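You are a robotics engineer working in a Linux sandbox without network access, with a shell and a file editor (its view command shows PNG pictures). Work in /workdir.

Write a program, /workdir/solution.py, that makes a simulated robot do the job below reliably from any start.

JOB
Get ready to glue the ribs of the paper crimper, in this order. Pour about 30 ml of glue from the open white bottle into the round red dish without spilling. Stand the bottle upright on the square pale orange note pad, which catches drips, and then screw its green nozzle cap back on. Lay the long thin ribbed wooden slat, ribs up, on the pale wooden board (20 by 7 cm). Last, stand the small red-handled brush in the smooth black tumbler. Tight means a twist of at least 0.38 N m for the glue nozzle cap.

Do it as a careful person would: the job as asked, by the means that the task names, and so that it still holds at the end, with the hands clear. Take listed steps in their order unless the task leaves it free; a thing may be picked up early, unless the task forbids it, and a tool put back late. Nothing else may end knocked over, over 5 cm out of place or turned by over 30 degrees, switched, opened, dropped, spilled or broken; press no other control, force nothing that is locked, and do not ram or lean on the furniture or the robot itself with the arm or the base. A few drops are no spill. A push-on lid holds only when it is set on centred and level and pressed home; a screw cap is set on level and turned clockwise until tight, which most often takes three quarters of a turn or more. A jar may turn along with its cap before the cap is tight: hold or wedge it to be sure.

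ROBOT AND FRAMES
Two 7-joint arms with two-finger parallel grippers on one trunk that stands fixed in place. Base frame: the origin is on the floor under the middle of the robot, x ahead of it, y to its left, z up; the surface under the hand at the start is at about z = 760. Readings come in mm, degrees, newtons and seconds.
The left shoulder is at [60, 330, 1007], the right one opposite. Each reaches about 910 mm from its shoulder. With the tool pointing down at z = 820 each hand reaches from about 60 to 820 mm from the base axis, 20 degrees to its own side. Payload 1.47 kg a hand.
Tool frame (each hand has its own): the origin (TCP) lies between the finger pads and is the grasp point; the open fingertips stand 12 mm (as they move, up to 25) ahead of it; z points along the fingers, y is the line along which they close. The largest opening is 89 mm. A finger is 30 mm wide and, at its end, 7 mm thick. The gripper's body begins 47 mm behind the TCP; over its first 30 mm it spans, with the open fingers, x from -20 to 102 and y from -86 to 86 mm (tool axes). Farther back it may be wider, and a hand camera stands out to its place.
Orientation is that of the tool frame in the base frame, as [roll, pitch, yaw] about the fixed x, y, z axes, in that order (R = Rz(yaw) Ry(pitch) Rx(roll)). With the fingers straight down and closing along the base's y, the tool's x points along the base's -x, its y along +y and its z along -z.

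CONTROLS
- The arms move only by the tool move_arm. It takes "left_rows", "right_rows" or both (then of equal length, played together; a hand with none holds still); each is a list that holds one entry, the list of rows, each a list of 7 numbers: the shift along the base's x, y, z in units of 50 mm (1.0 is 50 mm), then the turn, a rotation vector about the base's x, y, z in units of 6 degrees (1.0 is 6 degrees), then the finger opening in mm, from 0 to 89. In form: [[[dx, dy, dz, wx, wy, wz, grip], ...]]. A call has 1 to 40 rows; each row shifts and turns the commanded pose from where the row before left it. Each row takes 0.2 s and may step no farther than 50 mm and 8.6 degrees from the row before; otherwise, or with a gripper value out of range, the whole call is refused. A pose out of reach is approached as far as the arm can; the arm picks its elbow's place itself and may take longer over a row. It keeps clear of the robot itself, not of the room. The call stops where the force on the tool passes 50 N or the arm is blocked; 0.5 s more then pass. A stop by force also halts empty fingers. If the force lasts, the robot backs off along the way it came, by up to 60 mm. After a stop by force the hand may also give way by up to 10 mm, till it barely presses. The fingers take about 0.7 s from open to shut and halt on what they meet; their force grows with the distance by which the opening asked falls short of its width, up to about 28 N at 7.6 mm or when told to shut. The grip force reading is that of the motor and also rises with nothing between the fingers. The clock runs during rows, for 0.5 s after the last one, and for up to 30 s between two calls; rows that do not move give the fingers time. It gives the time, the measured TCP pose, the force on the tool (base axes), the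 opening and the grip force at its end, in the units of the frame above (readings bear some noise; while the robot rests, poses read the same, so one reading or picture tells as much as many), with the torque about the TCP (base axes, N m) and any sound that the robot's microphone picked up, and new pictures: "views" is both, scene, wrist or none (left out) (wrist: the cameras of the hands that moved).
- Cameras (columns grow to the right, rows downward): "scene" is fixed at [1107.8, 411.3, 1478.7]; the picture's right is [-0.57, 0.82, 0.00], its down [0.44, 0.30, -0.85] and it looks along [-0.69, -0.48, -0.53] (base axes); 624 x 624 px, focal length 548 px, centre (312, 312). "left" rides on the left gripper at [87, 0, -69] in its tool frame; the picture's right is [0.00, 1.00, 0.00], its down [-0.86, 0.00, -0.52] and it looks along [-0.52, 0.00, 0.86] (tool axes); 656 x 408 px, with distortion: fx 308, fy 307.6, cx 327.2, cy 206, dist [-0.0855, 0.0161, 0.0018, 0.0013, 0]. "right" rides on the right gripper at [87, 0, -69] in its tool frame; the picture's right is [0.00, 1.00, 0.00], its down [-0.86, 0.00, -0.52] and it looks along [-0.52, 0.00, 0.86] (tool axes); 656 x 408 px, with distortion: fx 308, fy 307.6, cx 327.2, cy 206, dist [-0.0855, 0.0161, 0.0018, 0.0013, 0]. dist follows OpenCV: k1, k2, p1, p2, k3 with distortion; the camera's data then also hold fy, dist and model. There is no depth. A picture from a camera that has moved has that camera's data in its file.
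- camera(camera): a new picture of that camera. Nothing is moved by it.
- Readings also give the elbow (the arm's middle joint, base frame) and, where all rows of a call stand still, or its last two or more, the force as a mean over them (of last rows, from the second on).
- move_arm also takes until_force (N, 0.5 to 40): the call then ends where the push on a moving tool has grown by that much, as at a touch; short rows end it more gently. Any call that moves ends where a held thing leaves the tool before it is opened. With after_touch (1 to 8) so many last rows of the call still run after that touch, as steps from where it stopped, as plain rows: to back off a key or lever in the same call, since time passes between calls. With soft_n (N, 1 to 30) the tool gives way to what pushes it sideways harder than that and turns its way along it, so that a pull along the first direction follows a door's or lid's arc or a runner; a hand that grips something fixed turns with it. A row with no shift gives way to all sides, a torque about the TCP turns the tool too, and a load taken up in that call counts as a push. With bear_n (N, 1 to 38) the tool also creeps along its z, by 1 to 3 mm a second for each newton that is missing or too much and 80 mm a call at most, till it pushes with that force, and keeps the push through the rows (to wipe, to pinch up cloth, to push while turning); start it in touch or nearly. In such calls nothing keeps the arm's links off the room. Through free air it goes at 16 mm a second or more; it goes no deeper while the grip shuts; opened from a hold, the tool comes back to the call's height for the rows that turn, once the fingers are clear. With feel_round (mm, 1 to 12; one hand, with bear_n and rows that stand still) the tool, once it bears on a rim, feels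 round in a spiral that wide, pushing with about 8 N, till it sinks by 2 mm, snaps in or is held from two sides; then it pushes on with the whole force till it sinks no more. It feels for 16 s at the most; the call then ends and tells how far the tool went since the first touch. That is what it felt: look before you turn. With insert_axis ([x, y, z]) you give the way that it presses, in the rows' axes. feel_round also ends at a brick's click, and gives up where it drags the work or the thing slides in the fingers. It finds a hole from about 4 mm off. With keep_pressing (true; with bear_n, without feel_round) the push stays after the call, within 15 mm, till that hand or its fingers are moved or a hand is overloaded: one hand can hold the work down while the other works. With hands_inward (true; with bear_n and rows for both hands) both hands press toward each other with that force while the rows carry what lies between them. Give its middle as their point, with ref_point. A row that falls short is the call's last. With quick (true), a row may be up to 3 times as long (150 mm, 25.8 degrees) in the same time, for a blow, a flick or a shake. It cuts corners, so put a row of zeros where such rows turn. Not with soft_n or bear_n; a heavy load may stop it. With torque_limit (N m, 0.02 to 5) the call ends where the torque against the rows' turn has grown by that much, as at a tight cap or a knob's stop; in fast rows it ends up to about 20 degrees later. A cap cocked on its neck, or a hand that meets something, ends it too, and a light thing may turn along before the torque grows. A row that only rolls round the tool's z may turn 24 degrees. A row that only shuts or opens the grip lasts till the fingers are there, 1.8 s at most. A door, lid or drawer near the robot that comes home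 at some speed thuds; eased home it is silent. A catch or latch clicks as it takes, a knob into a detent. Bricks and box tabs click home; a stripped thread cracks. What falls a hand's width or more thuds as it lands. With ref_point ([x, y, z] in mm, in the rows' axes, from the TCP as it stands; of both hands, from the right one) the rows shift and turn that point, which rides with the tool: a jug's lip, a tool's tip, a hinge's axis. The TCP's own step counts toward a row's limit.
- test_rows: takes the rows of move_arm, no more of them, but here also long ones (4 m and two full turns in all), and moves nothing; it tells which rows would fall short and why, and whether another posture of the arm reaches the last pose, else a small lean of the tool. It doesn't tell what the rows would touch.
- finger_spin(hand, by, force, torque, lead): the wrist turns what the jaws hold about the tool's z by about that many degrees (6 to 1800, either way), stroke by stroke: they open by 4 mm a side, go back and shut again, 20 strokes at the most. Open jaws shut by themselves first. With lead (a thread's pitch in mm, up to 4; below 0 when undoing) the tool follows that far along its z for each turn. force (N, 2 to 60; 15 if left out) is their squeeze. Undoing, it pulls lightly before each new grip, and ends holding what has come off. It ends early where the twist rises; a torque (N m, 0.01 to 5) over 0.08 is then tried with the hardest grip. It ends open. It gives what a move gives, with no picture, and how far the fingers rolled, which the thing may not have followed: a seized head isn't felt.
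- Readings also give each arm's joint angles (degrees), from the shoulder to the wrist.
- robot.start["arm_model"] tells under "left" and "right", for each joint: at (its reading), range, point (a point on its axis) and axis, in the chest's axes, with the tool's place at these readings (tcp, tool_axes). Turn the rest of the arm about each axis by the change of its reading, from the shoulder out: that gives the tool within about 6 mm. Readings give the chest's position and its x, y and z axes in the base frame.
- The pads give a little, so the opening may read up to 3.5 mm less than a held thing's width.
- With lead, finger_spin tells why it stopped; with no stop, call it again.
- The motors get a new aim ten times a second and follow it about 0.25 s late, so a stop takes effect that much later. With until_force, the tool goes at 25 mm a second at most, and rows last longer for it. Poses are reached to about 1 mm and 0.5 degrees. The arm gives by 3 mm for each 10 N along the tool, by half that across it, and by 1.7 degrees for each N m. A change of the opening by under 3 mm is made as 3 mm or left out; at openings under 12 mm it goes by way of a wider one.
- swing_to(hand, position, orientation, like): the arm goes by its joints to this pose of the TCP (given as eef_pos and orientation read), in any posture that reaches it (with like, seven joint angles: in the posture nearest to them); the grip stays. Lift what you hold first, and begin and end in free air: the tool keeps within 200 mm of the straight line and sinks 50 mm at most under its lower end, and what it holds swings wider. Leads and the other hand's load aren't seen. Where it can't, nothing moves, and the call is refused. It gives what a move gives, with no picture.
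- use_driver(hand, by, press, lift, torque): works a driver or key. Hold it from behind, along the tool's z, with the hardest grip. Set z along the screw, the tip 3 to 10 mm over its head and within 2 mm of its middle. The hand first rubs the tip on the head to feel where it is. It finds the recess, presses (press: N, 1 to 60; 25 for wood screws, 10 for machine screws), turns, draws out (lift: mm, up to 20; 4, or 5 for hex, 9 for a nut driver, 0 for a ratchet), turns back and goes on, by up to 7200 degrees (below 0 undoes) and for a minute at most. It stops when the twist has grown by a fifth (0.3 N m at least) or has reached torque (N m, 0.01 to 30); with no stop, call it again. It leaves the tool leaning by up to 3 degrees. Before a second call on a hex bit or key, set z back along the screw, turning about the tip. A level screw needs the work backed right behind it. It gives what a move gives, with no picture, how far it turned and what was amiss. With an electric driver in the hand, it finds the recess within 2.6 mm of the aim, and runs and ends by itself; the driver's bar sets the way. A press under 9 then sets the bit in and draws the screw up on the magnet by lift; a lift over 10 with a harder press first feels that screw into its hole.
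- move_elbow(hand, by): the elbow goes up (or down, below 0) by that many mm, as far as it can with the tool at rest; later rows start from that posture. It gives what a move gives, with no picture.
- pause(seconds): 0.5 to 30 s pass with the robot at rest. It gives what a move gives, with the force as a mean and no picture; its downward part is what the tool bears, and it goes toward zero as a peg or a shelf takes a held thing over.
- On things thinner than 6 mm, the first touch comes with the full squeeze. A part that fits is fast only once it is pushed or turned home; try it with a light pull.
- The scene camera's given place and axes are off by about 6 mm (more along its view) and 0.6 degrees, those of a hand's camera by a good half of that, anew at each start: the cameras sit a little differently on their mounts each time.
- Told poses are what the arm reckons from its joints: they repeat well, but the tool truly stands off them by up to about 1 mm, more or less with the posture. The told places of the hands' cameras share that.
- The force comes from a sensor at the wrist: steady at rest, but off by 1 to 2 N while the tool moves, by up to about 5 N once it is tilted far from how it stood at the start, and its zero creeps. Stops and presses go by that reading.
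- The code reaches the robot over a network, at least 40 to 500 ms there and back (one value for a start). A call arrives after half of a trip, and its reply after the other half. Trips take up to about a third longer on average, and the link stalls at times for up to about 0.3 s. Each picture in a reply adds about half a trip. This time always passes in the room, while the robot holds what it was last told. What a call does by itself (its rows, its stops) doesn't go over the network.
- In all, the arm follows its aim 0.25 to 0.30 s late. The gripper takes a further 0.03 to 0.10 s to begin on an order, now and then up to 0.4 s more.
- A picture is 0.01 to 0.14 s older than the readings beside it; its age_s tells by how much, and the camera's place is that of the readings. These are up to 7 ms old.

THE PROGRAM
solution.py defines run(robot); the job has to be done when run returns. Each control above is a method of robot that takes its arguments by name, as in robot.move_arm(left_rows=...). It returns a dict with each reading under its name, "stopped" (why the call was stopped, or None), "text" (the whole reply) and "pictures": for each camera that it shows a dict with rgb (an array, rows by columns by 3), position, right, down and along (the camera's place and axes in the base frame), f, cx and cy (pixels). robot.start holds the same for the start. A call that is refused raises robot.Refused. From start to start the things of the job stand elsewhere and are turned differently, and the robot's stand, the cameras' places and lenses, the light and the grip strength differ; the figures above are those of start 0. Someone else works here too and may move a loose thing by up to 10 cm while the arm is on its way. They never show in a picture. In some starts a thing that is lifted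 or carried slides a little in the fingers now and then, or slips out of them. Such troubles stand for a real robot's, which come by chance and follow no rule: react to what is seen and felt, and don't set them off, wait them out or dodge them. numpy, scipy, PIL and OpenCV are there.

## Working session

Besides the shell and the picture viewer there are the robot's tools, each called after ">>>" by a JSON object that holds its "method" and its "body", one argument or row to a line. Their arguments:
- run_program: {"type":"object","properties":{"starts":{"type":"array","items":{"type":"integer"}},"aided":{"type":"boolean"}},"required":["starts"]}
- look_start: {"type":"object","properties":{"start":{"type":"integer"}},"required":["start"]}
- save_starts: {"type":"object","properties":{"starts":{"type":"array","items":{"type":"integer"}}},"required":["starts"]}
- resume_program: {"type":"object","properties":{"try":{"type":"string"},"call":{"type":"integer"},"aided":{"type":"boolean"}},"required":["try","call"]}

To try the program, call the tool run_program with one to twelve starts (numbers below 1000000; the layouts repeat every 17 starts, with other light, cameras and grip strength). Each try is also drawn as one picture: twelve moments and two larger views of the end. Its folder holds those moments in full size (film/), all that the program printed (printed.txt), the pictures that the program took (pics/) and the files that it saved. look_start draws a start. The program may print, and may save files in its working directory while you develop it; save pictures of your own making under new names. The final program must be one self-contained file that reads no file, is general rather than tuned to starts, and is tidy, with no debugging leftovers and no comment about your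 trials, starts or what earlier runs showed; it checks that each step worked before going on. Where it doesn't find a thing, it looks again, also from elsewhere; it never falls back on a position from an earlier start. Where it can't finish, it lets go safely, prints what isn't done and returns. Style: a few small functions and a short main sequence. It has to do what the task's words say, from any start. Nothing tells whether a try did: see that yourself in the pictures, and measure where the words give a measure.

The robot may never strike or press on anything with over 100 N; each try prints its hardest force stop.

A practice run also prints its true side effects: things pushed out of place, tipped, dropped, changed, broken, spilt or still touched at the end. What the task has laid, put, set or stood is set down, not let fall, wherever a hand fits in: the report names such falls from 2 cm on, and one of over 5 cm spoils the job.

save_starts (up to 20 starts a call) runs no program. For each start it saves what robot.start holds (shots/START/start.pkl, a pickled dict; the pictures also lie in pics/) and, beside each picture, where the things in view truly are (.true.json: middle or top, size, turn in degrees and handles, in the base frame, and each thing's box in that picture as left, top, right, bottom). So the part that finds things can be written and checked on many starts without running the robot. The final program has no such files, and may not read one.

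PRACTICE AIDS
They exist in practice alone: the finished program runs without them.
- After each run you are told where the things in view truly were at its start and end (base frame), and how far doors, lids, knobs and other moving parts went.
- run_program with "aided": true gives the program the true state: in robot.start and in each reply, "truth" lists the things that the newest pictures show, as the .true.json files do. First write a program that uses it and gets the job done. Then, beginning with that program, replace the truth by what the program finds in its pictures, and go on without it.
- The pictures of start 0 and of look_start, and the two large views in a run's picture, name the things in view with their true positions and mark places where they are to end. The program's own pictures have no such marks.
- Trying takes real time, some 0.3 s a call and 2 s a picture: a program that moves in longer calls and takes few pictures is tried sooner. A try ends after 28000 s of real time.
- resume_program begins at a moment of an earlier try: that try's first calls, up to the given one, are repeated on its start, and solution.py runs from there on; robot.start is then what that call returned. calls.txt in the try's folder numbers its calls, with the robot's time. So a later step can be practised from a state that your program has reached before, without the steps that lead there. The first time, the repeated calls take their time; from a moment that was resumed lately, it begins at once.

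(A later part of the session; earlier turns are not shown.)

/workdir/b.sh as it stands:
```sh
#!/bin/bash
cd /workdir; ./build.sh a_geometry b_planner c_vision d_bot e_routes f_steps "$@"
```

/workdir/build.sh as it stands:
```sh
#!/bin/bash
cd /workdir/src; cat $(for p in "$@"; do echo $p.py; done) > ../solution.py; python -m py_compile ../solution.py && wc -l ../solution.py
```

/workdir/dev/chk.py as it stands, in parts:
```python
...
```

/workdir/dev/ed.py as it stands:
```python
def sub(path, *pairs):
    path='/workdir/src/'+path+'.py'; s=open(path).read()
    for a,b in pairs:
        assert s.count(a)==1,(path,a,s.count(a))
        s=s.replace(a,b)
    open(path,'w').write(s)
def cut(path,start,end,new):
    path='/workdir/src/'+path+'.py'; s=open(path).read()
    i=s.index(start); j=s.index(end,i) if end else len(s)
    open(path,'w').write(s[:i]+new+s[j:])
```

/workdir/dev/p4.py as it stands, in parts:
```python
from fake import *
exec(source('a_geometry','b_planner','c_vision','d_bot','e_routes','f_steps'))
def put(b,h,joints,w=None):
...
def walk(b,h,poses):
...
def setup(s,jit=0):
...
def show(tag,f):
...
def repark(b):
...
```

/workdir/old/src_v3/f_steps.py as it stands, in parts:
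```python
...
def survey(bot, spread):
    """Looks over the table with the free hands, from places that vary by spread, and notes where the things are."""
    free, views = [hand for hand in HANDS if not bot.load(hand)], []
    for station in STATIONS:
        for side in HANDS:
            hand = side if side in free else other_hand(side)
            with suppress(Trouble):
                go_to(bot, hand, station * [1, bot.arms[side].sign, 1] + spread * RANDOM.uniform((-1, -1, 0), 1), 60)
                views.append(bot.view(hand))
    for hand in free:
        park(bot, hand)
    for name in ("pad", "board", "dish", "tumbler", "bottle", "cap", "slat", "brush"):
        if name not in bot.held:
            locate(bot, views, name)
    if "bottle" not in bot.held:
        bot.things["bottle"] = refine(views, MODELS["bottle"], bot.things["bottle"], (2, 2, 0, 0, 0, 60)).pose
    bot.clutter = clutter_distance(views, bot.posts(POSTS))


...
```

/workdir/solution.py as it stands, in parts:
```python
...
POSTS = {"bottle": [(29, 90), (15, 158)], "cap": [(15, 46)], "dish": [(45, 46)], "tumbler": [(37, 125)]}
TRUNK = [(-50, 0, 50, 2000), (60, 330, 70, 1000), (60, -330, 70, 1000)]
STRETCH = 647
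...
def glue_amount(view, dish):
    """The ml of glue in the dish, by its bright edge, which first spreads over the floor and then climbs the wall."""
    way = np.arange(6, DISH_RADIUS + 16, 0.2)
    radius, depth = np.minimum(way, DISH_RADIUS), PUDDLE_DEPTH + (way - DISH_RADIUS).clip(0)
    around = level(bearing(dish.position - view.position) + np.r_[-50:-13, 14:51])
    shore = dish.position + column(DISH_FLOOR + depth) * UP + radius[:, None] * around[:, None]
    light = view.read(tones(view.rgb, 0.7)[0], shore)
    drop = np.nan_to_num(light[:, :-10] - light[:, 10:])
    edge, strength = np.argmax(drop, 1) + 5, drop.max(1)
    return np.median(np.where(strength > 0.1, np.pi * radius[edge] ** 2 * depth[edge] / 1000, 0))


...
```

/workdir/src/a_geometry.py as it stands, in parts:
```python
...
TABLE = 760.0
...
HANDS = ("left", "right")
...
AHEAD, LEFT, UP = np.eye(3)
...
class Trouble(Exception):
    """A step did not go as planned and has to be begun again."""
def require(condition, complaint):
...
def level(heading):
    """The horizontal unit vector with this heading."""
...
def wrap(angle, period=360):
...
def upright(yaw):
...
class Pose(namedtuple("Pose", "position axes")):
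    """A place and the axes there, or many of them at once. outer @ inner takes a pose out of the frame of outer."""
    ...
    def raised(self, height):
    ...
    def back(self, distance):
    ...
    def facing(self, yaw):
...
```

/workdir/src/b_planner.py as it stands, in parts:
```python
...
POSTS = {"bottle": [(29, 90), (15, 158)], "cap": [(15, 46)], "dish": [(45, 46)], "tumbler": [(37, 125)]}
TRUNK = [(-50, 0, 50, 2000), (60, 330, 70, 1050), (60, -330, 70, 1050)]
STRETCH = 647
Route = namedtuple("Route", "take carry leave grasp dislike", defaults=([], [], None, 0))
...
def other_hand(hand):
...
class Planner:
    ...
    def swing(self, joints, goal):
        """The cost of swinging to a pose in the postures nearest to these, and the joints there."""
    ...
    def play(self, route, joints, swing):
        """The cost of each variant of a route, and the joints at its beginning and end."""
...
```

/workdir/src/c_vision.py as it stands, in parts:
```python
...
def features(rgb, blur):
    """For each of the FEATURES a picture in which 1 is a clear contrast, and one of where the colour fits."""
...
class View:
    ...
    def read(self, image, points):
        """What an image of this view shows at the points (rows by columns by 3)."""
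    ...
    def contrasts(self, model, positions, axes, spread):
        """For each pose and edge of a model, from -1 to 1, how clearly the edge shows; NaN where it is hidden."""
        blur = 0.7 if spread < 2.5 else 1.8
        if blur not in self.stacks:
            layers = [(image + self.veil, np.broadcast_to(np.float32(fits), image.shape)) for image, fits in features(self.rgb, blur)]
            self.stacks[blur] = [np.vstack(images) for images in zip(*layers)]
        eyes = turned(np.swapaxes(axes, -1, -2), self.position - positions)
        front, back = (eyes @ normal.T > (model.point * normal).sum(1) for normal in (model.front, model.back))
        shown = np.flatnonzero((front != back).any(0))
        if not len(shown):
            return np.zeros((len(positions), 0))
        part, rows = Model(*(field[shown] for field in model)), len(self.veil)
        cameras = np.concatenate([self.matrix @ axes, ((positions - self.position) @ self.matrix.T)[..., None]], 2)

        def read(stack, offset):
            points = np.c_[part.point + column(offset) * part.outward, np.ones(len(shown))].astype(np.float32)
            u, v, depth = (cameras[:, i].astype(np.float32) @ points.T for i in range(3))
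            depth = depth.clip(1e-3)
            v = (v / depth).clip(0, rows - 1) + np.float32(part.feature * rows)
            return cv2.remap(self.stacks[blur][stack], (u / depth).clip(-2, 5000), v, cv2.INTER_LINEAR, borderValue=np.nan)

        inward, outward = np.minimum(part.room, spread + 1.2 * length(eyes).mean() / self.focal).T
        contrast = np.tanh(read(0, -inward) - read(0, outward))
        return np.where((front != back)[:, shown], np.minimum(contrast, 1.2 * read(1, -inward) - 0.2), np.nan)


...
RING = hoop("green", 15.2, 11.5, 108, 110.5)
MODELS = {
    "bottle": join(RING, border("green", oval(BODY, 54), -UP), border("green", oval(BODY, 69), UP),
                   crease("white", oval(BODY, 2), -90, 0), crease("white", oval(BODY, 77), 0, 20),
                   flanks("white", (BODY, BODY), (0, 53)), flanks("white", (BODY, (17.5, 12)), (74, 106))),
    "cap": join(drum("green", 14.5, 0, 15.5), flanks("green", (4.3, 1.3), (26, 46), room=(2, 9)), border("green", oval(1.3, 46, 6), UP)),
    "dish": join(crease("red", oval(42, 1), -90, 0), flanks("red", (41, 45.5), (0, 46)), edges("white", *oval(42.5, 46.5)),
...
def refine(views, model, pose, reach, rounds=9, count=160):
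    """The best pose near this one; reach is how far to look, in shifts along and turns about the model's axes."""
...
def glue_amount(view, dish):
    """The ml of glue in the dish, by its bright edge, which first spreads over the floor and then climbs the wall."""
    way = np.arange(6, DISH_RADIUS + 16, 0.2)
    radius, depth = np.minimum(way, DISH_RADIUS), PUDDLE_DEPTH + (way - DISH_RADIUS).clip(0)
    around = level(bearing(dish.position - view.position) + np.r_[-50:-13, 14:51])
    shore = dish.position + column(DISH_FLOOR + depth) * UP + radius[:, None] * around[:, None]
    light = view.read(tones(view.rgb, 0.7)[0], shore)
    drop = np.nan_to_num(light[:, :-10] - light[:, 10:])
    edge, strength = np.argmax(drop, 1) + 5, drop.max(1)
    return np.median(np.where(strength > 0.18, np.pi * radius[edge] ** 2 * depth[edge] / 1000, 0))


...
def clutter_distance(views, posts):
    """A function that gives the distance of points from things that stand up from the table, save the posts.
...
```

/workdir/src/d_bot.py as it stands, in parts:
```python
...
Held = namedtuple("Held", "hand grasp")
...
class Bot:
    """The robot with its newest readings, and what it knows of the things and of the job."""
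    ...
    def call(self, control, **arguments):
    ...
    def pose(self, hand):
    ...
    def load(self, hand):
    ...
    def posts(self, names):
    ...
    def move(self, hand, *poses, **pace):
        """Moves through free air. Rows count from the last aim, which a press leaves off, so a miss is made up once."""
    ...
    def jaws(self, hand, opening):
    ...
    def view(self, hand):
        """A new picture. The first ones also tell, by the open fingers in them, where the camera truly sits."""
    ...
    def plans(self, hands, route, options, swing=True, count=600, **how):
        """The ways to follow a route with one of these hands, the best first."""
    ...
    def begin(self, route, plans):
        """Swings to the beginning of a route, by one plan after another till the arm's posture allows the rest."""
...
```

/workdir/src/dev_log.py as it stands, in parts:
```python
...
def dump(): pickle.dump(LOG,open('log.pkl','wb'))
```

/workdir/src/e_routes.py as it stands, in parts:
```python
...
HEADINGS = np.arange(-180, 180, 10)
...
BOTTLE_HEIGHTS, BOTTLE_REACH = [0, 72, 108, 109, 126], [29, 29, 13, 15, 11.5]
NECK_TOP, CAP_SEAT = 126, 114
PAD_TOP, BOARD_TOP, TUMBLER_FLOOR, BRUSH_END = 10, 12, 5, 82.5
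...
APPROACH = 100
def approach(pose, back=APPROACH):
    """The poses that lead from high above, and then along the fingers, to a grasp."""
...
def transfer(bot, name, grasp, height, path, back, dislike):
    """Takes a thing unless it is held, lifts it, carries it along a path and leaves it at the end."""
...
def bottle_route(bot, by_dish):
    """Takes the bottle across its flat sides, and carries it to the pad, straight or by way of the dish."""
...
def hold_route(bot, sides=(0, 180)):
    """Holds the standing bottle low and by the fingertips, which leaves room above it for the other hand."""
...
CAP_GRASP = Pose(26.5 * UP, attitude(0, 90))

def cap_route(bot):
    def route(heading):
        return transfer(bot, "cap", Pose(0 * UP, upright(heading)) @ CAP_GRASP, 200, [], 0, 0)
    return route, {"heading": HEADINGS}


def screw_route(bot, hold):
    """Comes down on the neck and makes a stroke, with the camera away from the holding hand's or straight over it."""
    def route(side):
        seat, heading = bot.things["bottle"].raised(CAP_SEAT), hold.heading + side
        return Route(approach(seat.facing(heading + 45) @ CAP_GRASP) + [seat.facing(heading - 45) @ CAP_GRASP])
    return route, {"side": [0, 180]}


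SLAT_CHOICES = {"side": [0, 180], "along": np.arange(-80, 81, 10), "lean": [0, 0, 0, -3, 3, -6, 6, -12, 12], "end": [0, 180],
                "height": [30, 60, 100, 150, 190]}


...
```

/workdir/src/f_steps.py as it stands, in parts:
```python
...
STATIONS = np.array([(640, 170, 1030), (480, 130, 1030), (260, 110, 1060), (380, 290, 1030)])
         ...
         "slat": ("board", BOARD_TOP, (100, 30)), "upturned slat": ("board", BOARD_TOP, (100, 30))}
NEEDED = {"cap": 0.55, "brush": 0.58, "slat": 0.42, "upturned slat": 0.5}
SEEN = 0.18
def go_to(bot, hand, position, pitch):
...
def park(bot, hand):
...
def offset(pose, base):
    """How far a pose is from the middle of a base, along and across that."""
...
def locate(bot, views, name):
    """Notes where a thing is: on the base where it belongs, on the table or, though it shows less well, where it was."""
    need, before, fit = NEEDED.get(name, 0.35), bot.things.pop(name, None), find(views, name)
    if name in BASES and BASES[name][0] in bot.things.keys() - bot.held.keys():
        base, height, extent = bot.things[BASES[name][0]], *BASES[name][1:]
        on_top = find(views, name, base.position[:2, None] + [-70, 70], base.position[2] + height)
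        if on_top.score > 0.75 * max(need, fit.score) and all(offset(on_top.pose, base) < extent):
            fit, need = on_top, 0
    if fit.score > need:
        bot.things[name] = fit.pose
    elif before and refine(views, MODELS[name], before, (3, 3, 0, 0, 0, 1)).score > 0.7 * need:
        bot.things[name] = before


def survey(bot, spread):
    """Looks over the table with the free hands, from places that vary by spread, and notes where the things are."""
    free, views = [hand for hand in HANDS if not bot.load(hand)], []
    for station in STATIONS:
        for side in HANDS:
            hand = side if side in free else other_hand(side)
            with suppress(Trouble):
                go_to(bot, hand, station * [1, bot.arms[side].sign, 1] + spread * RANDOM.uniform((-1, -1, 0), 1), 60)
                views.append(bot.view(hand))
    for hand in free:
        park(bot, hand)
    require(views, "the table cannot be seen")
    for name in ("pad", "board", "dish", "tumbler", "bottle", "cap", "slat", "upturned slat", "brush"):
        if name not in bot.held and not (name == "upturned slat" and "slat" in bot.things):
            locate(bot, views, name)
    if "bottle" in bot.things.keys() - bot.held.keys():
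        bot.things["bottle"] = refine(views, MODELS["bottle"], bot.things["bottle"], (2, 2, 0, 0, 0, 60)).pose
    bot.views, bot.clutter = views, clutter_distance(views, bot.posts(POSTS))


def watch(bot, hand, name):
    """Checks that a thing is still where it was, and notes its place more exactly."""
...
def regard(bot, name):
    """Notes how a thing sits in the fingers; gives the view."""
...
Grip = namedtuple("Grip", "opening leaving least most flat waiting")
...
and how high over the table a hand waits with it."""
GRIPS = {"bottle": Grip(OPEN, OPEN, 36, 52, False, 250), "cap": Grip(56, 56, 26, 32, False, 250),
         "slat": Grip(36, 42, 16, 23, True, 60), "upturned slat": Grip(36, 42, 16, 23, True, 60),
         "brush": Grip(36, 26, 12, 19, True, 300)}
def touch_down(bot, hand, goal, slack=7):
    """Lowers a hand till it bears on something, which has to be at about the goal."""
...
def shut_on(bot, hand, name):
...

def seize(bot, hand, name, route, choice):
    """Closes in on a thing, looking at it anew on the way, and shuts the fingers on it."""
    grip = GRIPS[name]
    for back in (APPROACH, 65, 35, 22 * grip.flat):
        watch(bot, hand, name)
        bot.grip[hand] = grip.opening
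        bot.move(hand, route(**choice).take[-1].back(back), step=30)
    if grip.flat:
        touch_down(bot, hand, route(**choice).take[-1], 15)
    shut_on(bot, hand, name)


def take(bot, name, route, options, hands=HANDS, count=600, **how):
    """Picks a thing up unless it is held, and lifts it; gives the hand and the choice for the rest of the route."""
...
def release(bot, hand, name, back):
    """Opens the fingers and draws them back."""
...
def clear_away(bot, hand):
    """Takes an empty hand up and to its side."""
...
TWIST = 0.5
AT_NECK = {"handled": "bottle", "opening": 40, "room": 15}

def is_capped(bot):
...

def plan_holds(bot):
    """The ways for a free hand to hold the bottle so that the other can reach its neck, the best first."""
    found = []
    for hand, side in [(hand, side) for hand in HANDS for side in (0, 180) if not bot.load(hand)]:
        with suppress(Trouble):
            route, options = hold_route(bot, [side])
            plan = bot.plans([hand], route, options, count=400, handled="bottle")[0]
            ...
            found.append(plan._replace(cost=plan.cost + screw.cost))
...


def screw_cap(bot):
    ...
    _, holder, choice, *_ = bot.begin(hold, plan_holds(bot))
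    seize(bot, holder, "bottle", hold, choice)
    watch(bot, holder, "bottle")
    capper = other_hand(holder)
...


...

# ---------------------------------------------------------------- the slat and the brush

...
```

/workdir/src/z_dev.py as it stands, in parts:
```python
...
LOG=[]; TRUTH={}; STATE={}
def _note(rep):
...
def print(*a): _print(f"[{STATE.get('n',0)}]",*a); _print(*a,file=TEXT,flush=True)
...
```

```bash
cd /workdir/dev && export OMP_NUM_THREADS=1 OPENBLAS_NUM_THREADS=1 && python - <<'EOF'
from ed import *
sub('b_planner',("(60, 330, 70, 1000), (60, -330, 70, 1000)","(60, 330, 70, 1050), (60, -330, 70, 1050)"))
sub('c_vision',("strength > 0.1,","strength > 0.18,"))
EOF
cat > p10.py <<'EOF'
from p4 import *
def cap_route2(bot,hold):
    def route(heading,side):
        seat=bot.things['bottle'].raised(CAP_SEAT).facing(hold.heading+side)
        r=transfer(bot,'cap',Pose(0*UP,upright(heading))@CAP_GRASP,150,[],0,0)
        return r._replace(carry=r.carry+[seat.raised(30)@CAP_GRASP,seat@CAP_GRASP],leave=[seat.facing(hold.heading+side+t)@CAP_GRASP for t in(45,-45)])
    return route,{'heading':HEADINGS,'side':[0,180]}
for s in map(int,sys.argv[1:]):
    b=setup(s); t=b.things
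    r,o=bottle_route(b,True); pl=show('bottle',lambda:b.plans(HANDS,r,o,handled='bottle',into='dish',count=1500))
    R=r(**pl.choice); h=pl.hand; put(b,h,pl.first,40); walk(b,h,R.take+R.carry[:-2]); b.held['bottle']=Held(h,R.grasp)
    r,o=bottle_route(b,False); pl=b.plans([h],r,o,swing=False,handled='bottle')[0]
    t['bottle']=t['pad'].raised(10).facing(pl.choice['stand']-b.held['bottle'].grasp.heading); repark(b)
    print(s,'pad',t['pad'].position[:2].round(),'cap',t['cap'].position[:2].round(),'yaw',round(t['bottle'].yaw))
    for hand in HANDS:
        for side in(0,180):
            try:
                route,options=hold_route(b,[side]); plan=b.plans([hand],route,options,count=400,handled='bottle')[0]
            except Trouble: continue
            hold=route(**plan.choice).take[-1]; c=[]
            for f in(lambda:b.plans([other_hand(hand)],*screw_route(b,hold),beside=plan.last,**AT_NECK),
                     lambda:b.plans([other_hand(hand)],*cap_route2(b,hold),beside=plan.last,handled='cap',into='bottle',opening=50,room=15)):
                try: c.append(round(f()[0].cost,1))
                except Trouble: c.append(None)
            print('    ',hand,side,round(wrap(hold.heading)),'hold',round(plan.cost,1),'screw, fetch',c)
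EOF
(python p10.py 0 1 2 3 4 5 6 7 8 > /tmp/a.txt &  python p10.py 9 10 11 12 13 14 15 16 > /tmp/b.txt; wait); cat /tmp/a.txt /tmp/b.txt | cut -c1-130
```

```text
  bottle  5.7s cost 0.84 right {'side': 180, 'skew': -5, 'pitch': 30, 'spout': 120, 'stand': 90} [  23   50  -27   54   67  119 -1
0 pad [420. 133.] cap [410. -50.] yaw -45
     right 180 135 hold 0.4 screw, fetch [np.float64(0.6), np.float64(1.4)]
  bottle  4.2s cost 0.59 left {'side': 0, 'skew': 0, 'pitch': 25, 'spout': -150, 'stand': -90} [ 87 -59 -74 150   4  15 -71]
1 pad [358.  28.] cap [410. -50.] yaw -110
     left 0 -110 hold 0.3 screw, fetch [np.float64(0.6), np.float64(1.2)]
     left 180 70 hold 3.7 screw, fetch [np.float64(0.6), None]
     right 180 70 hold 4.0 screw, fetch [np.float64(0.6), None]
  bottle  4.2s cost 5.51 left {'side': 180, 'skew': -30, 'pitch': 35, 'spout': -100, 'stand': -130} [  46    2  -29  123   84   23
2 pad [ 356. -150.] cap [460. -50.] yaw -260
     left 180 -100 hold 3.7 screw, fetch [np.float64(0.6), None]
     right 0 100 hold 0.5 screw, fetch [np.float64(0.7), np.float64(1.2)]
     right 180 -100 hold 3.7 screw, fetch [np.float64(0.6), None]
  bottle  2.9s cost 0.44 left {'side': 0, 'skew': 0, 'pitch': 25, 'spout': -80, 'stand': -110} [ -56   28   53  105   48   65 -113
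3 pad [455. 165.] cap [ 460. -100.] yaw -130
     left 0 -130 hold 2.7 screw, fetch [np.float64(0.7), np.float64(1.1)]
     left 180 50 hold 0.4 screw, fetch [np.float64(0.7), np.float64(5.9)]
     right 180 50 hold 0.8 screw, fetch [np.float64(0.6), None]
  bottle  3.5s cost 1.10 left {'side': 0, 'skew': -10, 'pitch': 30, 'spout': -110, 'stand': -120} [-53  40 115 151  62 -53 -71]
4 pad [348. 133.] cap [410. -50.] yaw -120
     left 0 -130 hold 4.3 screw, fetch [np.float64(0.6), np.float64(1.1)]
     left 180 60 hold 0.4 screw, fetch [np.float64(0.6), np.float64(1.2)]
     right 180 75 hold 2.7 screw, fetch [np.float64(0.5), None]
  bottle  4.2s cost 0.46 left {'side': 180, 'skew': 0, 'pitch': 25, 'spout': -140, 'stand': -110} [ 63 -78 -70 158  -9  46 -70]
5 pad [458.  39.] cap [410. -50.] yaw 60
     left 0 35 hold 8.5 screw, fetch [np.float64(3.0), None]
     left 180 -120 hold 0.4 screw, fetch [np.float64(0.6), np.float64(1.2)]
     right 0 35 hold 9.7 screw, fetch [np.float64(0.6), None]
  bottle  4.9s cost 1.16 left {'side': 180, 'skew': -15, 'pitch': 30, 'spout': -100, 'stand': -140} [   2  -35  -18  155   52   74
6 pad [257. -21.] cap [410.   0.] yaw 45
     left 180 -135 hold 0.4 screw, fetch [np.float64(0.6), None]
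     right 0 20 hold 9.8 screw, fetch [np.float64(0.6), np.float64(1.1)]
     right 180 -165 hold 16.3 screw, fetch [np.float64(3.0), None]
  bottle  4.5s cost 0.50 right {'side': 180, 'skew': 0, 'pitch': 25, 'spout': -10, 'stand': -30} [ 40  38  39  83 -83 100 120]
7 pad [370. -70.] cap [460. -50.] yaw -210
     left 180 -25 hold 3.6 screw, fetch [np.float64(3.0), np.float64(4.0)]
     right 0 150 hold 3.7 screw, fetch [np.float64(0.7), None]
     right 180 -35 hold 0.7 screw, fetch [np.float64(0.7), np.float64(1.2)]
  bottle  3.7s cost 0.69 right {'side': 180, 'skew': 5, 'pitch': 25, 'spout': 130, 'stand': 130} [  16  -23  -17  149  102   26 -1
8 pad [306.  88.] cap [ 460. -100.] yaw -55
     left 0 -75 hold 3.8 screw, fetch [np.float64(0.7), np.float64(1.2)]
     left 180 95 hold 7.3 screw, fetch [np.float64(0.7), None]
     right 180 120 hold 0.9 screw, fetch [np.float64(0.6), None]
  bottle  4.1s cost 3.95 left {'side': 0, 'skew': 20, 'pitch': 35, 'spout': 70, 'stand': -50} [-56  35 116 138 -98  61 103]
9 pad [262. -58.] cap [410. -50.] yaw -80
     left 0 -85 hold 0.9 screw, fetch [np.float64(0.6), np.float64(1.1)]
     right 0 -85 hold 1.0 screw, fetch [np.float64(2.6), np.float64(1.3)]
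     right 180 105 hold 0.6 screw, fetch [np.float64(0.6), np.float64(1.2)]
  bottle  4.6s cost 1.88 left {'side': 180, 'skew': 20, 'pitch': 30, 'spout': 40, 'stand': 70} [ 62  27 -18  92 -62  56 106]
10 pad [302.   9.] cap [410. -50.] yaw -130
     left 0 -115 hold 3.7 screw, fetch [np.float64(3.0), np.float64(4.0)]
     left 180 30 hold 6.9 screw, fetch [np.float64(3.0), np.float64(4.0)]
     right 180 75 hold 5.7 screw, fetch [np.float64(0.6), np.float64(1.2)]
  bottle  2.7s cost 0.48 right {'side': 0, 'skew': 0, 'pitch': 25, 'spout': 140, 'stand': 120} [ -21   21   30  104   64   62 -115
11 pad [ 407. -134.] cap [460. -50.] yaw -240
     left 180 -60 hold 3.5 screw, fetch [np.float64(3.0), None]
     right 0 120 hold 0.4 screw, fetch [np.float64(0.7), np.float64(1.2)]
     right 180 -50 hold 2.2 screw, fetch [np.float64(0.7), np.float64(7.3)]
  bottle  4.5s cost 0.67 left {'side': 180, 'skew': 0, 'pitch': 25, 'spout': 50, 'stand': 70} [ 83  51 -17  56 -50  91 107]
12 pad [265. 144.] cap [410. -50.] yaw -110
     left 0 -110 hold 0.4 screw, fetch [np.float64(0.6), np.float64(1.1)]
     left 180 65 hold 0.8 screw, fetch [None, None]
     right 180 70 hold 4.8 screw, fetch [np.float64(2.9), np.float64(4.0)]
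  bottle  4.0s cost 2.83 right {'side': 0, 'skew': -25, 'pitch': 30, 'spout': 140, 'stand': 120} [  31  -29  -21  151   55   70 -1
13 pad [400.  50.] cap [410. -50.] yaw -195
     left 180 -5 hold 3.2 screw, fetch [np.float64(0.6), np.float64(1.2)]
     right 0 150 hold 5.3 screw, fetch [np.float64(0.6), None]
     right 180 -15 hold 0.4 screw, fetch [np.float64(0.6), np.float64(1.2)]
  bottle  4.9s cost 3.88 left {'side': 0, 'skew': -30, 'pitch': 30, 'spout': 120, 'stand': 60} [ 68  45 -11  61 -50  92 110]
14 pad [349.  40.] cap [410. -50.] yaw -250
     left 0 80 hold 10.8 screw, fetch [np.float64(3.0), None]
     left 180 -75 hold 1.9 screw, fetch [np.float64(3.0), np.float64(4.0)]
     right 0 95 hold 4.7 screw, fetch [np.float64(2.9), None]
  bottle  4.9s cost 3.52 right {'side': 180, 'skew': -20, 'pitch': 35, 'spout': 160, 'stand': 70} [ -15   31   22   83   43   82 -
15 pad [490. 210.] cap [ 460. -100.] yaw -80
     left 0 -80 hold 0.3 screw, fetch [None, np.float64(5.6)]
     left 180 70 hold 14.4 screw, fetch [None, None]
     right 180 70 hold 14.5 screw, fetch [np.float64(0.6), None]
  bottle  2.8s cost 0.43 left {'side': 0, 'skew': 0, 'pitch': 25, 'spout': -70, 'stand': -110} [ 87 -78 -78 128  -9  86 -86]
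16 pad [442. 186.] cap [410.   0.] yaw -110
     left 0 -110 hold 0.4 screw, fetch [np.float64(0.7), np.float64(1.1)]
     left 180 60 hold 1.1 screw, fetch [np.float64(0.7), None]
     right 180 65 hold 2.0 screw, fetch [np.float64(2.9), None]
```

```bash
cd /workdir/runs && for n in cap bottle slat; do echo $n; grep -h "find $n" 017_*/log.txt 029_start2{10,12,13}/log.txt | grep -v " 760.0\]" | awk '{for(i=1;i<=NF;i++) if($i=="score") printf "%s ", $(i+1)}'; echo; done; sed -n 1,25p ../src/x3.py; cat ../dev/ed.py
```

```text
cap
0.26/121 0.34/157 0.75/155 0.76/157 0.75/166 0.76/149 0.42/121 0.40/106 0.73/106 0.73/106 0.73/102 0.73/115 0.79/144 0.77/133 0.21/98 0.26/96 0.74/93 0.73/93 0.73/95 0.20/33 0.33/138 0.70/138 0.71/135 0.69/136 0.29/120 0.37/59 0.61/57 0.63/56 0.63/56 0.34/80 0.42/65 0.71/67 0.72/67 0.72/65 0.24/93 0.39/66 0.65/66 0.66/66 0.66/66 
bottle
0.07/431 0.65/416 0.39/420 0.43/447 0.43/433 0.43/433 0.06/349 0.70/354 0.47/354 0.48/352 0.48/326 0.47/384 0.43/451 0.42/365 0.09/204 0.67/306 0.47/300 0.47/295 0.46/306 0.04/349 0.59/417 0.44/416 0.44/416 0.44/415 0.13/104 0.64/202 0.41/195 0.42/191 0.41/186 0.10/251 0.70/224 0.58/235 0.57/229 0.57/230 0.09/109 0.66/194 0.50/196 0.51/196 0.51/196 
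slat
0.10/462 0.10/503 0.12/496 0.77/499 0.77/497 0.77/493 0.18/394 0.20/407 0.20/402 0.79/360 0.77/383 0.78/392 0.76/409 0.75/388 0.17/354 0.18/358 0.18/374 0.77/306 0.77/302 0.13/229 0.12/206 0.13/198 0.63/256 0.63/257 -0.05/292 -0.04/299 -0.05/292 0.70/346 0.70/345 0.16/240 0.17/238 0.17/237 0.70/250 0.70/259 0.16/432 0.19/421 0.19/423 0.79/407 0.79/406 

STOP=23.5
def run(robot):
    bot=Bot(robot); STATE['bot']=bot; _note(robot.start)
    for n in MODELS:
        x=TRUTH[n]; bot.things[n]=Pose(np.array([*x['centre'][:2],TABLE]),upright(x['yaw']))
    for h in HANDS: park(bot,h)
    route, options = bottle_route(bot, True); hand, choice = take(bot, "bottle", route, options, count=1500, into="dish")
    dish=bot.things['dish']; spout=choice['spout']; aim=Pose(dish.position+0*level(spout),dish.axes)
    def tip(t,lift=0,turn=6,at=aim): bot.move(hand,pouring(at,spout,t).raised(lift)@bot.held['bottle'].grasp,step=25,turn=turn)
    def look():
        v=bot.view(hand); d=_refine([v],RIM,dish,(4,4,2,0,0,0),16).pose; return glue_amount(v,d)
    if STOP:
        bot.move(hand,route(**choice).carry[1],step=25,turn=6); tip(55,40); tip(72); t=72
        while t<100:
            t+=0.7; tip(t,turn=0.1)
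            if look()>STOP: break
        tip(65); bot.call('pause',seconds=2); look(); tip(75); look(); tip(55); look(); tip(55,40)
    dump=Pose(np.array([390,25,TABLE+40.]),dish.axes)
    tip(55,20,at=dump)
    for t in (80,95,110,120,130):
        try: tip(t,at=dump,turn=3)
        except Trouble as e: print(e)
    bot.call('pause',seconds=10); bot.view(hand); print(TRUTH['bottle'])
    pickle.dump(LOG,open('log.pkl','wb'))
def sub(path, *pairs):
    path='/workdir/src/'+path+'.py'; s=open(path).read()
    for a,b in pairs:
        assert s.count(a)==1,(path,a,s.count(a))
        s=s.replace(a,b)
    open(path,'w').write(s)
def cut(path,start,end,new):
    path='/workdir/src/'+path+'.py'; s=open(path).read()
    i=s.index(start); j=s.index(end,i) if end else len(s)
    open(path,'w').write(s[:i]+new+s[j:])
```

```bash
cd /workdir/dev && python - <<'EOF'
from ed import *
sub('c_vision',
("""            layers = [(image + self.veil, np.broadcast_to(np.float32(fits), image.shape)) for image, fits in features(self.rgb, blur)]
            self.stacks[blur] = [np.vstack(images) for images in zip(*layers)]""",
"""            layers = [(image + self.veil, np.uint8(255 * fits + 0 * image)) for image, fits in features(self.rgb, blur)]
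            self.stacks[blur] = [np.vstack(images) for images in zip(*layers)]"""),
("1.2 * read(1, -inward) - 0.2","np.float32(1.2 / 255) * read(1, -inward) - 0.2"))
sub('e_routes',("NECK_TOP, CAP_SEAT = 126, 114","NECK_TOP, CAP_SEAT = 126, 115"))
cut('e_routes','def cap_route(bot):','SLAT_CHOICES','''def cap_route(bot):
    def route(heading, yaw):
        seat = bot.things["bottle"].raised(CAP_SEAT).facing(yaw)
        return transfer(bot, "cap", Pose(0 * UP, upright(heading)) @ CAP_GRASP, PAD_TOP + NECK_TOP + 20,
                        [seat.raised(NECK_TOP + 20 - CAP_SEAT), seat], 70, abs(yaw) / 200)
    return route, {"heading": HEADINGS, "yaw": HEADINGS}


def screw_route(bot, hold):
    """Comes down on the cap and makes a stroke, with the camera away from the holding hand's or straight over it."""
    def route(side):
        start, end = (bot.things["cap"].facing(hold.heading + side + turn) @ CAP_GRASP for turn in (45, -45))
        return Route(approach(start), leave=[end])
    return route, {"side": [0, 180]}


''')
sub('f_steps',
('NEEDED = {"cap": 0.55,','NEEDED = {"bottle": 0.3, "cap": 0.53,'),
('''        if on_top.score > 0.75 * max(need, fit.score) and all(offset(on_top.pose, base) < extent):
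            fit, need = on_top, 0
''','''        if on_top.score > max(need, 0.75 * fit.score) and all(offset(on_top.pose, base) < extent):
            fit = on_top
'''),
('''    free, views = [hand for hand in HANDS if not bot.load(hand)], []
''','''    free = [hand for hand in HANDS if not bot.load(hand)]
    bot.views = views = []
'''),
("    bot.views, bot.clutter = views, clutter_distance(views, bot.posts(POSTS))","    bot.clutter = clutter_distance(views, bot.posts(POSTS))"),
('"cap": Grip(56, 56, 26, 32, False, 250)','"cap": Grip(42, 42, 26, 32, False, 160)'),
('AT_NECK = {"handled": "bottle", "opening": 40, "room": 15}','AT_NECK = {"handled": "bottle", "opening": GRIPS["cap"].opening, "room": 15}'),
)
cut('f_steps','def plan_holds(bot):','# ---------------------------------------------------------------- the slat and','''def put_cap_on(bot):
    """Lowers the cap over the neck, again and a little aside if it lands on the rim, and lets it rest there."""
    route, options = cap_route(bot)
    hand, choice = take(bot, "cap", route, options, into="bottle")

    def over_rim(gap, aside=0):
        position, axes = route(**choice).carry[-1].raised(NECK_TOP + gap - CAP_SEAT)
        return Pose(position + aside, axes)

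    for gap in (20, 8):
        bot.move(hand, over_rim(gap), step=25, turn=6)
        ring = refine([regard(bot, "cap")], RING, bot.things["bottle"], (7, 7, 0, 0, 0, 0))
        require(ring.score > SEEN, "the bottle's neck does not show")
        bot.things["bottle"] = ring.pose
    for aside in (0, *1.5 * level(np.array([0, 180, 90, 270, 45, 225, 135, 315]))):
        bot.move(hand, over_rim(4, aside))
        require(bot.play(hand, [over_rim(-15, aside)], step=2, until_force=3), "the cap has missed the neck")
        if bot.pose(hand).position[2] < over_rim(-5).position[2]:
            bot.cap_turn = 0.0
            release(bot, hand, "cap", 70)
            clear_away(bot, hand)
            return
    raise Trouble("the cap does not settle on the neck")


def plan_holds(bot):
    """The ways for a free hand to hold the bottle so that the other can reach its cap, the best first."""
    found = []
    for hand, side in [(hand, side) for hand in HANDS for side in (0, 180) if not bot.load(hand)]:
        with suppress(Trouble):
            route, options = hold_route(bot, [side])
            plan = bot.plans([hand], route, options, count=400, handled="bottle")[0]
            screw = bot.plans([other_hand(hand)], *screw_route(bot, route(**plan.choice).take[-1]), beside=plan.last, **AT_NECK)[0]
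            found.append(plan._replace(cost=plan.cost + screw.cost))
    require(found, "the hands cannot both reach the bottle")
    return sorted(found, key=lambda plan: plan.cost)


def screw_cap(bot):
    if not is_capped(bot):
        put_cap_on(bot)
    hold = hold_route(bot)[0]
    _, holder, choice, *_ = bot.begin(hold, plan_holds(bot))
    seize(bot, holder, "bottle", hold, choice)
    watch(bot, holder, "bottle")
    bot.things["cap"] = bot.things["bottle"].raised(CAP_SEAT)
    screw, options = screw_route(bot, bot.pose(holder))
    _, capper, choice, *_ = bot.swing([other_hand(holder)], screw, options, **AT_NECK)
    close_in(bot, capper, "cap", screw, choice)
    tighten(bot, capper, bot.pose(holder).heading + choice["side"])
    bot.move(capper, bot.pose(capper).raised(APPROACH), step=20)
    clear_away(bot, capper)
    release(bot, holder, "bottle", APPROACH)
    clear_away(bot, holder)


def stroke(bot, hand, heading, angle, pace):
    """Grips the cap, turns it clockwise by the angle or till it resists, and lets go; tells whether it resisted."""
    start, end = (bot.things["cap"].facing(heading + way * angle / 2) @ CAP_GRASP for way in (1, -1))
    bot.move(hand, start)
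    shut_on(bot, hand, "cap")
    stop = bot.play(hand, [Pose(bot.pose(hand).position, end.axes)], turn=pace, bear_n=5, torque_limit=TWIST)
    bot.cap_turn += wrap(start.yaw - bot.pose(hand).yaw)
    bot.jaws(hand, GRIPS["cap"].leaving)
    return "torque" in stop


def tighten(bot, hand, heading):
    """Turns the cap on till it twice withstands the twist. If it binds early, it is cocked and is turned back."""
    stops = 0
    for _ in range(14):
        stops = stops + 1 if stroke(bot, hand, heading, 90, 2 if stops else 5) else 0
        if stops and bot.cap_turn < 100:
            stops = 0
            stroke(bot, hand, heading, -90, 5)
        if stops == 2:
            bot.tight = True
            return
    raise Trouble("the cap does not get tight")


''')
sub('f_steps',
('''def seize(bot, hand, name, route, choice):
    """Closes in on a thing, looking at it anew on the way, and shuts the fingers on it."""''',
'''def close_in(bot, hand, name, route, choice):
    """Brings the open fingers round a thing, looking at it anew on the way."""'''),
('''        touch_down(bot, hand, route(**choice).take[-1], 15)
    shut_on(bot, hand, name)
''','''        touch_down(bot, hand, route(**choice).take[-1], 15)
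'''),
('''        seize(bot, hand, name, route, choice)
''','''        close_in(bot, hand, name, route, choice)
        shut_on(bot, hand, name)
'''),
('''    seize(bot, holder, "bottle", hold, choice)
''','''    close_in(bot, holder, "bottle", hold, choice)
    shut_on(bot, holder, "bottle")
'''))
EOF
export OMP_NUM_THREADS=1 OPENBLAS_NUM_THREADS=1; python m1.py; cd ..; cat src/x4.py src/x6.py src/x7.py; ./b.sh z_dev; python dev/chk.py
```

```text
start 84 MB peak 84 now 0.7 s
views 139 MB peak 139 now 1.0 s
pad 0.54 [254.46 -19.32 760.  ] 334 MB peak 334 now 5.1 s
board 0.77 [ 523.64 -294.94  760.  ] 408 MB peak 365 now 11.9 s
dish 0.67 [400.18 401.07 760.  ] 408 MB peak 365 now 14.2 s
tumbler 0.79 [553.65 125.12 760.  ] 408 MB peak 365 now 16.0 s
bottle 0.56 [365.21 136.3  760.  ] 408 MB peak 365 now 30.3 s
cap 0.75 [407.85   0.04 760.  ] 408 MB peak 365 now 32.3 s
slat 0.72 [665.83 -89.54 760.  ] 455 MB peak 357 now 45.1 s
upturned slat 0.51 [ 562.52 -330.43  760.  ] 455 MB peak 357 now 60.3 s
brush 0.82 [ 343.9  -221.76  760.  ] 455 MB peak 357 now 72.5 s
clutter 455 MB peak 398 now 74.5 s

DOSE=-5
STEPS=STEPS[3:]
ROUNDS=5
def _flip_first(bot):
    model=MODELS['upturned slat']
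    if not STATE.get('flipped'):
        STATE['flipped']=1; bot.things['upturned slat']=bot.things.pop('slat'); MODELS['upturned slat']=MODELS['slat']
        try:
            turn_slat_over(bot)
            if bot.things['board'].position[1]<-200: put_back(bot,'slat')
            else: lay_slat(bot)
        finally: MODELS['upturned slat']=model
    else: lay_slat(bot)
STEPS=[Step(_flip_first,is_on_board,'slat')]
1400 ../solution.py
undefined set()
unused []
```

```bash
cd /workdir && export OMP_NUM_THREADS=1 OPENBLAS_NUM_THREADS=1; (cd dev; python m1.py | tail -1); cat > src/x5.py <<'EOF'
def run(robot):
    bot=Bot(robot); STATE['bot']=bot; _note(robot.start)
    def see():
        for n in MODELS:
            if n in TRUTH: x=TRUTH[n]; bot.things[n]=Pose(np.array([*x['centre'][:2],TABLE]),upright(x['yaw']))
    for h in HANDS: park(bot,h)
    go_to(bot,'right',np.array([480,-130,1030.]),60); bot.view('right'); go_to(bot,'left',np.array([480,130,1030.]),60); bot.view('left')
    for h in HANDS: park(bot,h)
    for k in range(4):
        see(); print(TRUTH['cap'])
        if TRUTH['cap']['tilt']>5: break
        hand,choice=take(bot,'cap',*cap_route(bot),into='bottle')
        bot.held.clear(); p=bot.pose(hand)
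        if k%2: robot.move_arm(**{hand+'_rows':[[[0.4,0,0,0,0,0,0]]+[[0.4,0,0,0,0,0,40]]*2]})
        bot.jaws(hand,40); bot.call('pause',seconds=4); bot.view(hand); clear_away(bot,hand)
        go_to(bot,'right',np.array([480,-130,1030.]),60); bot.view('right'); park(bot,'right')
    print(TRUTH['cap'])
    for st in STATIONS:
        for h in HANDS: go_to(bot,h,st*[1,bot.arms[h].sign,1],60); bot.view(h)
    pickle.dump(LOG,open('log.pkl','wb'))
EOF
./b.sh z_dev x5
```

```text
clutter 460 MB peak 402 now 66.8 s
1420 ../solution.py
```

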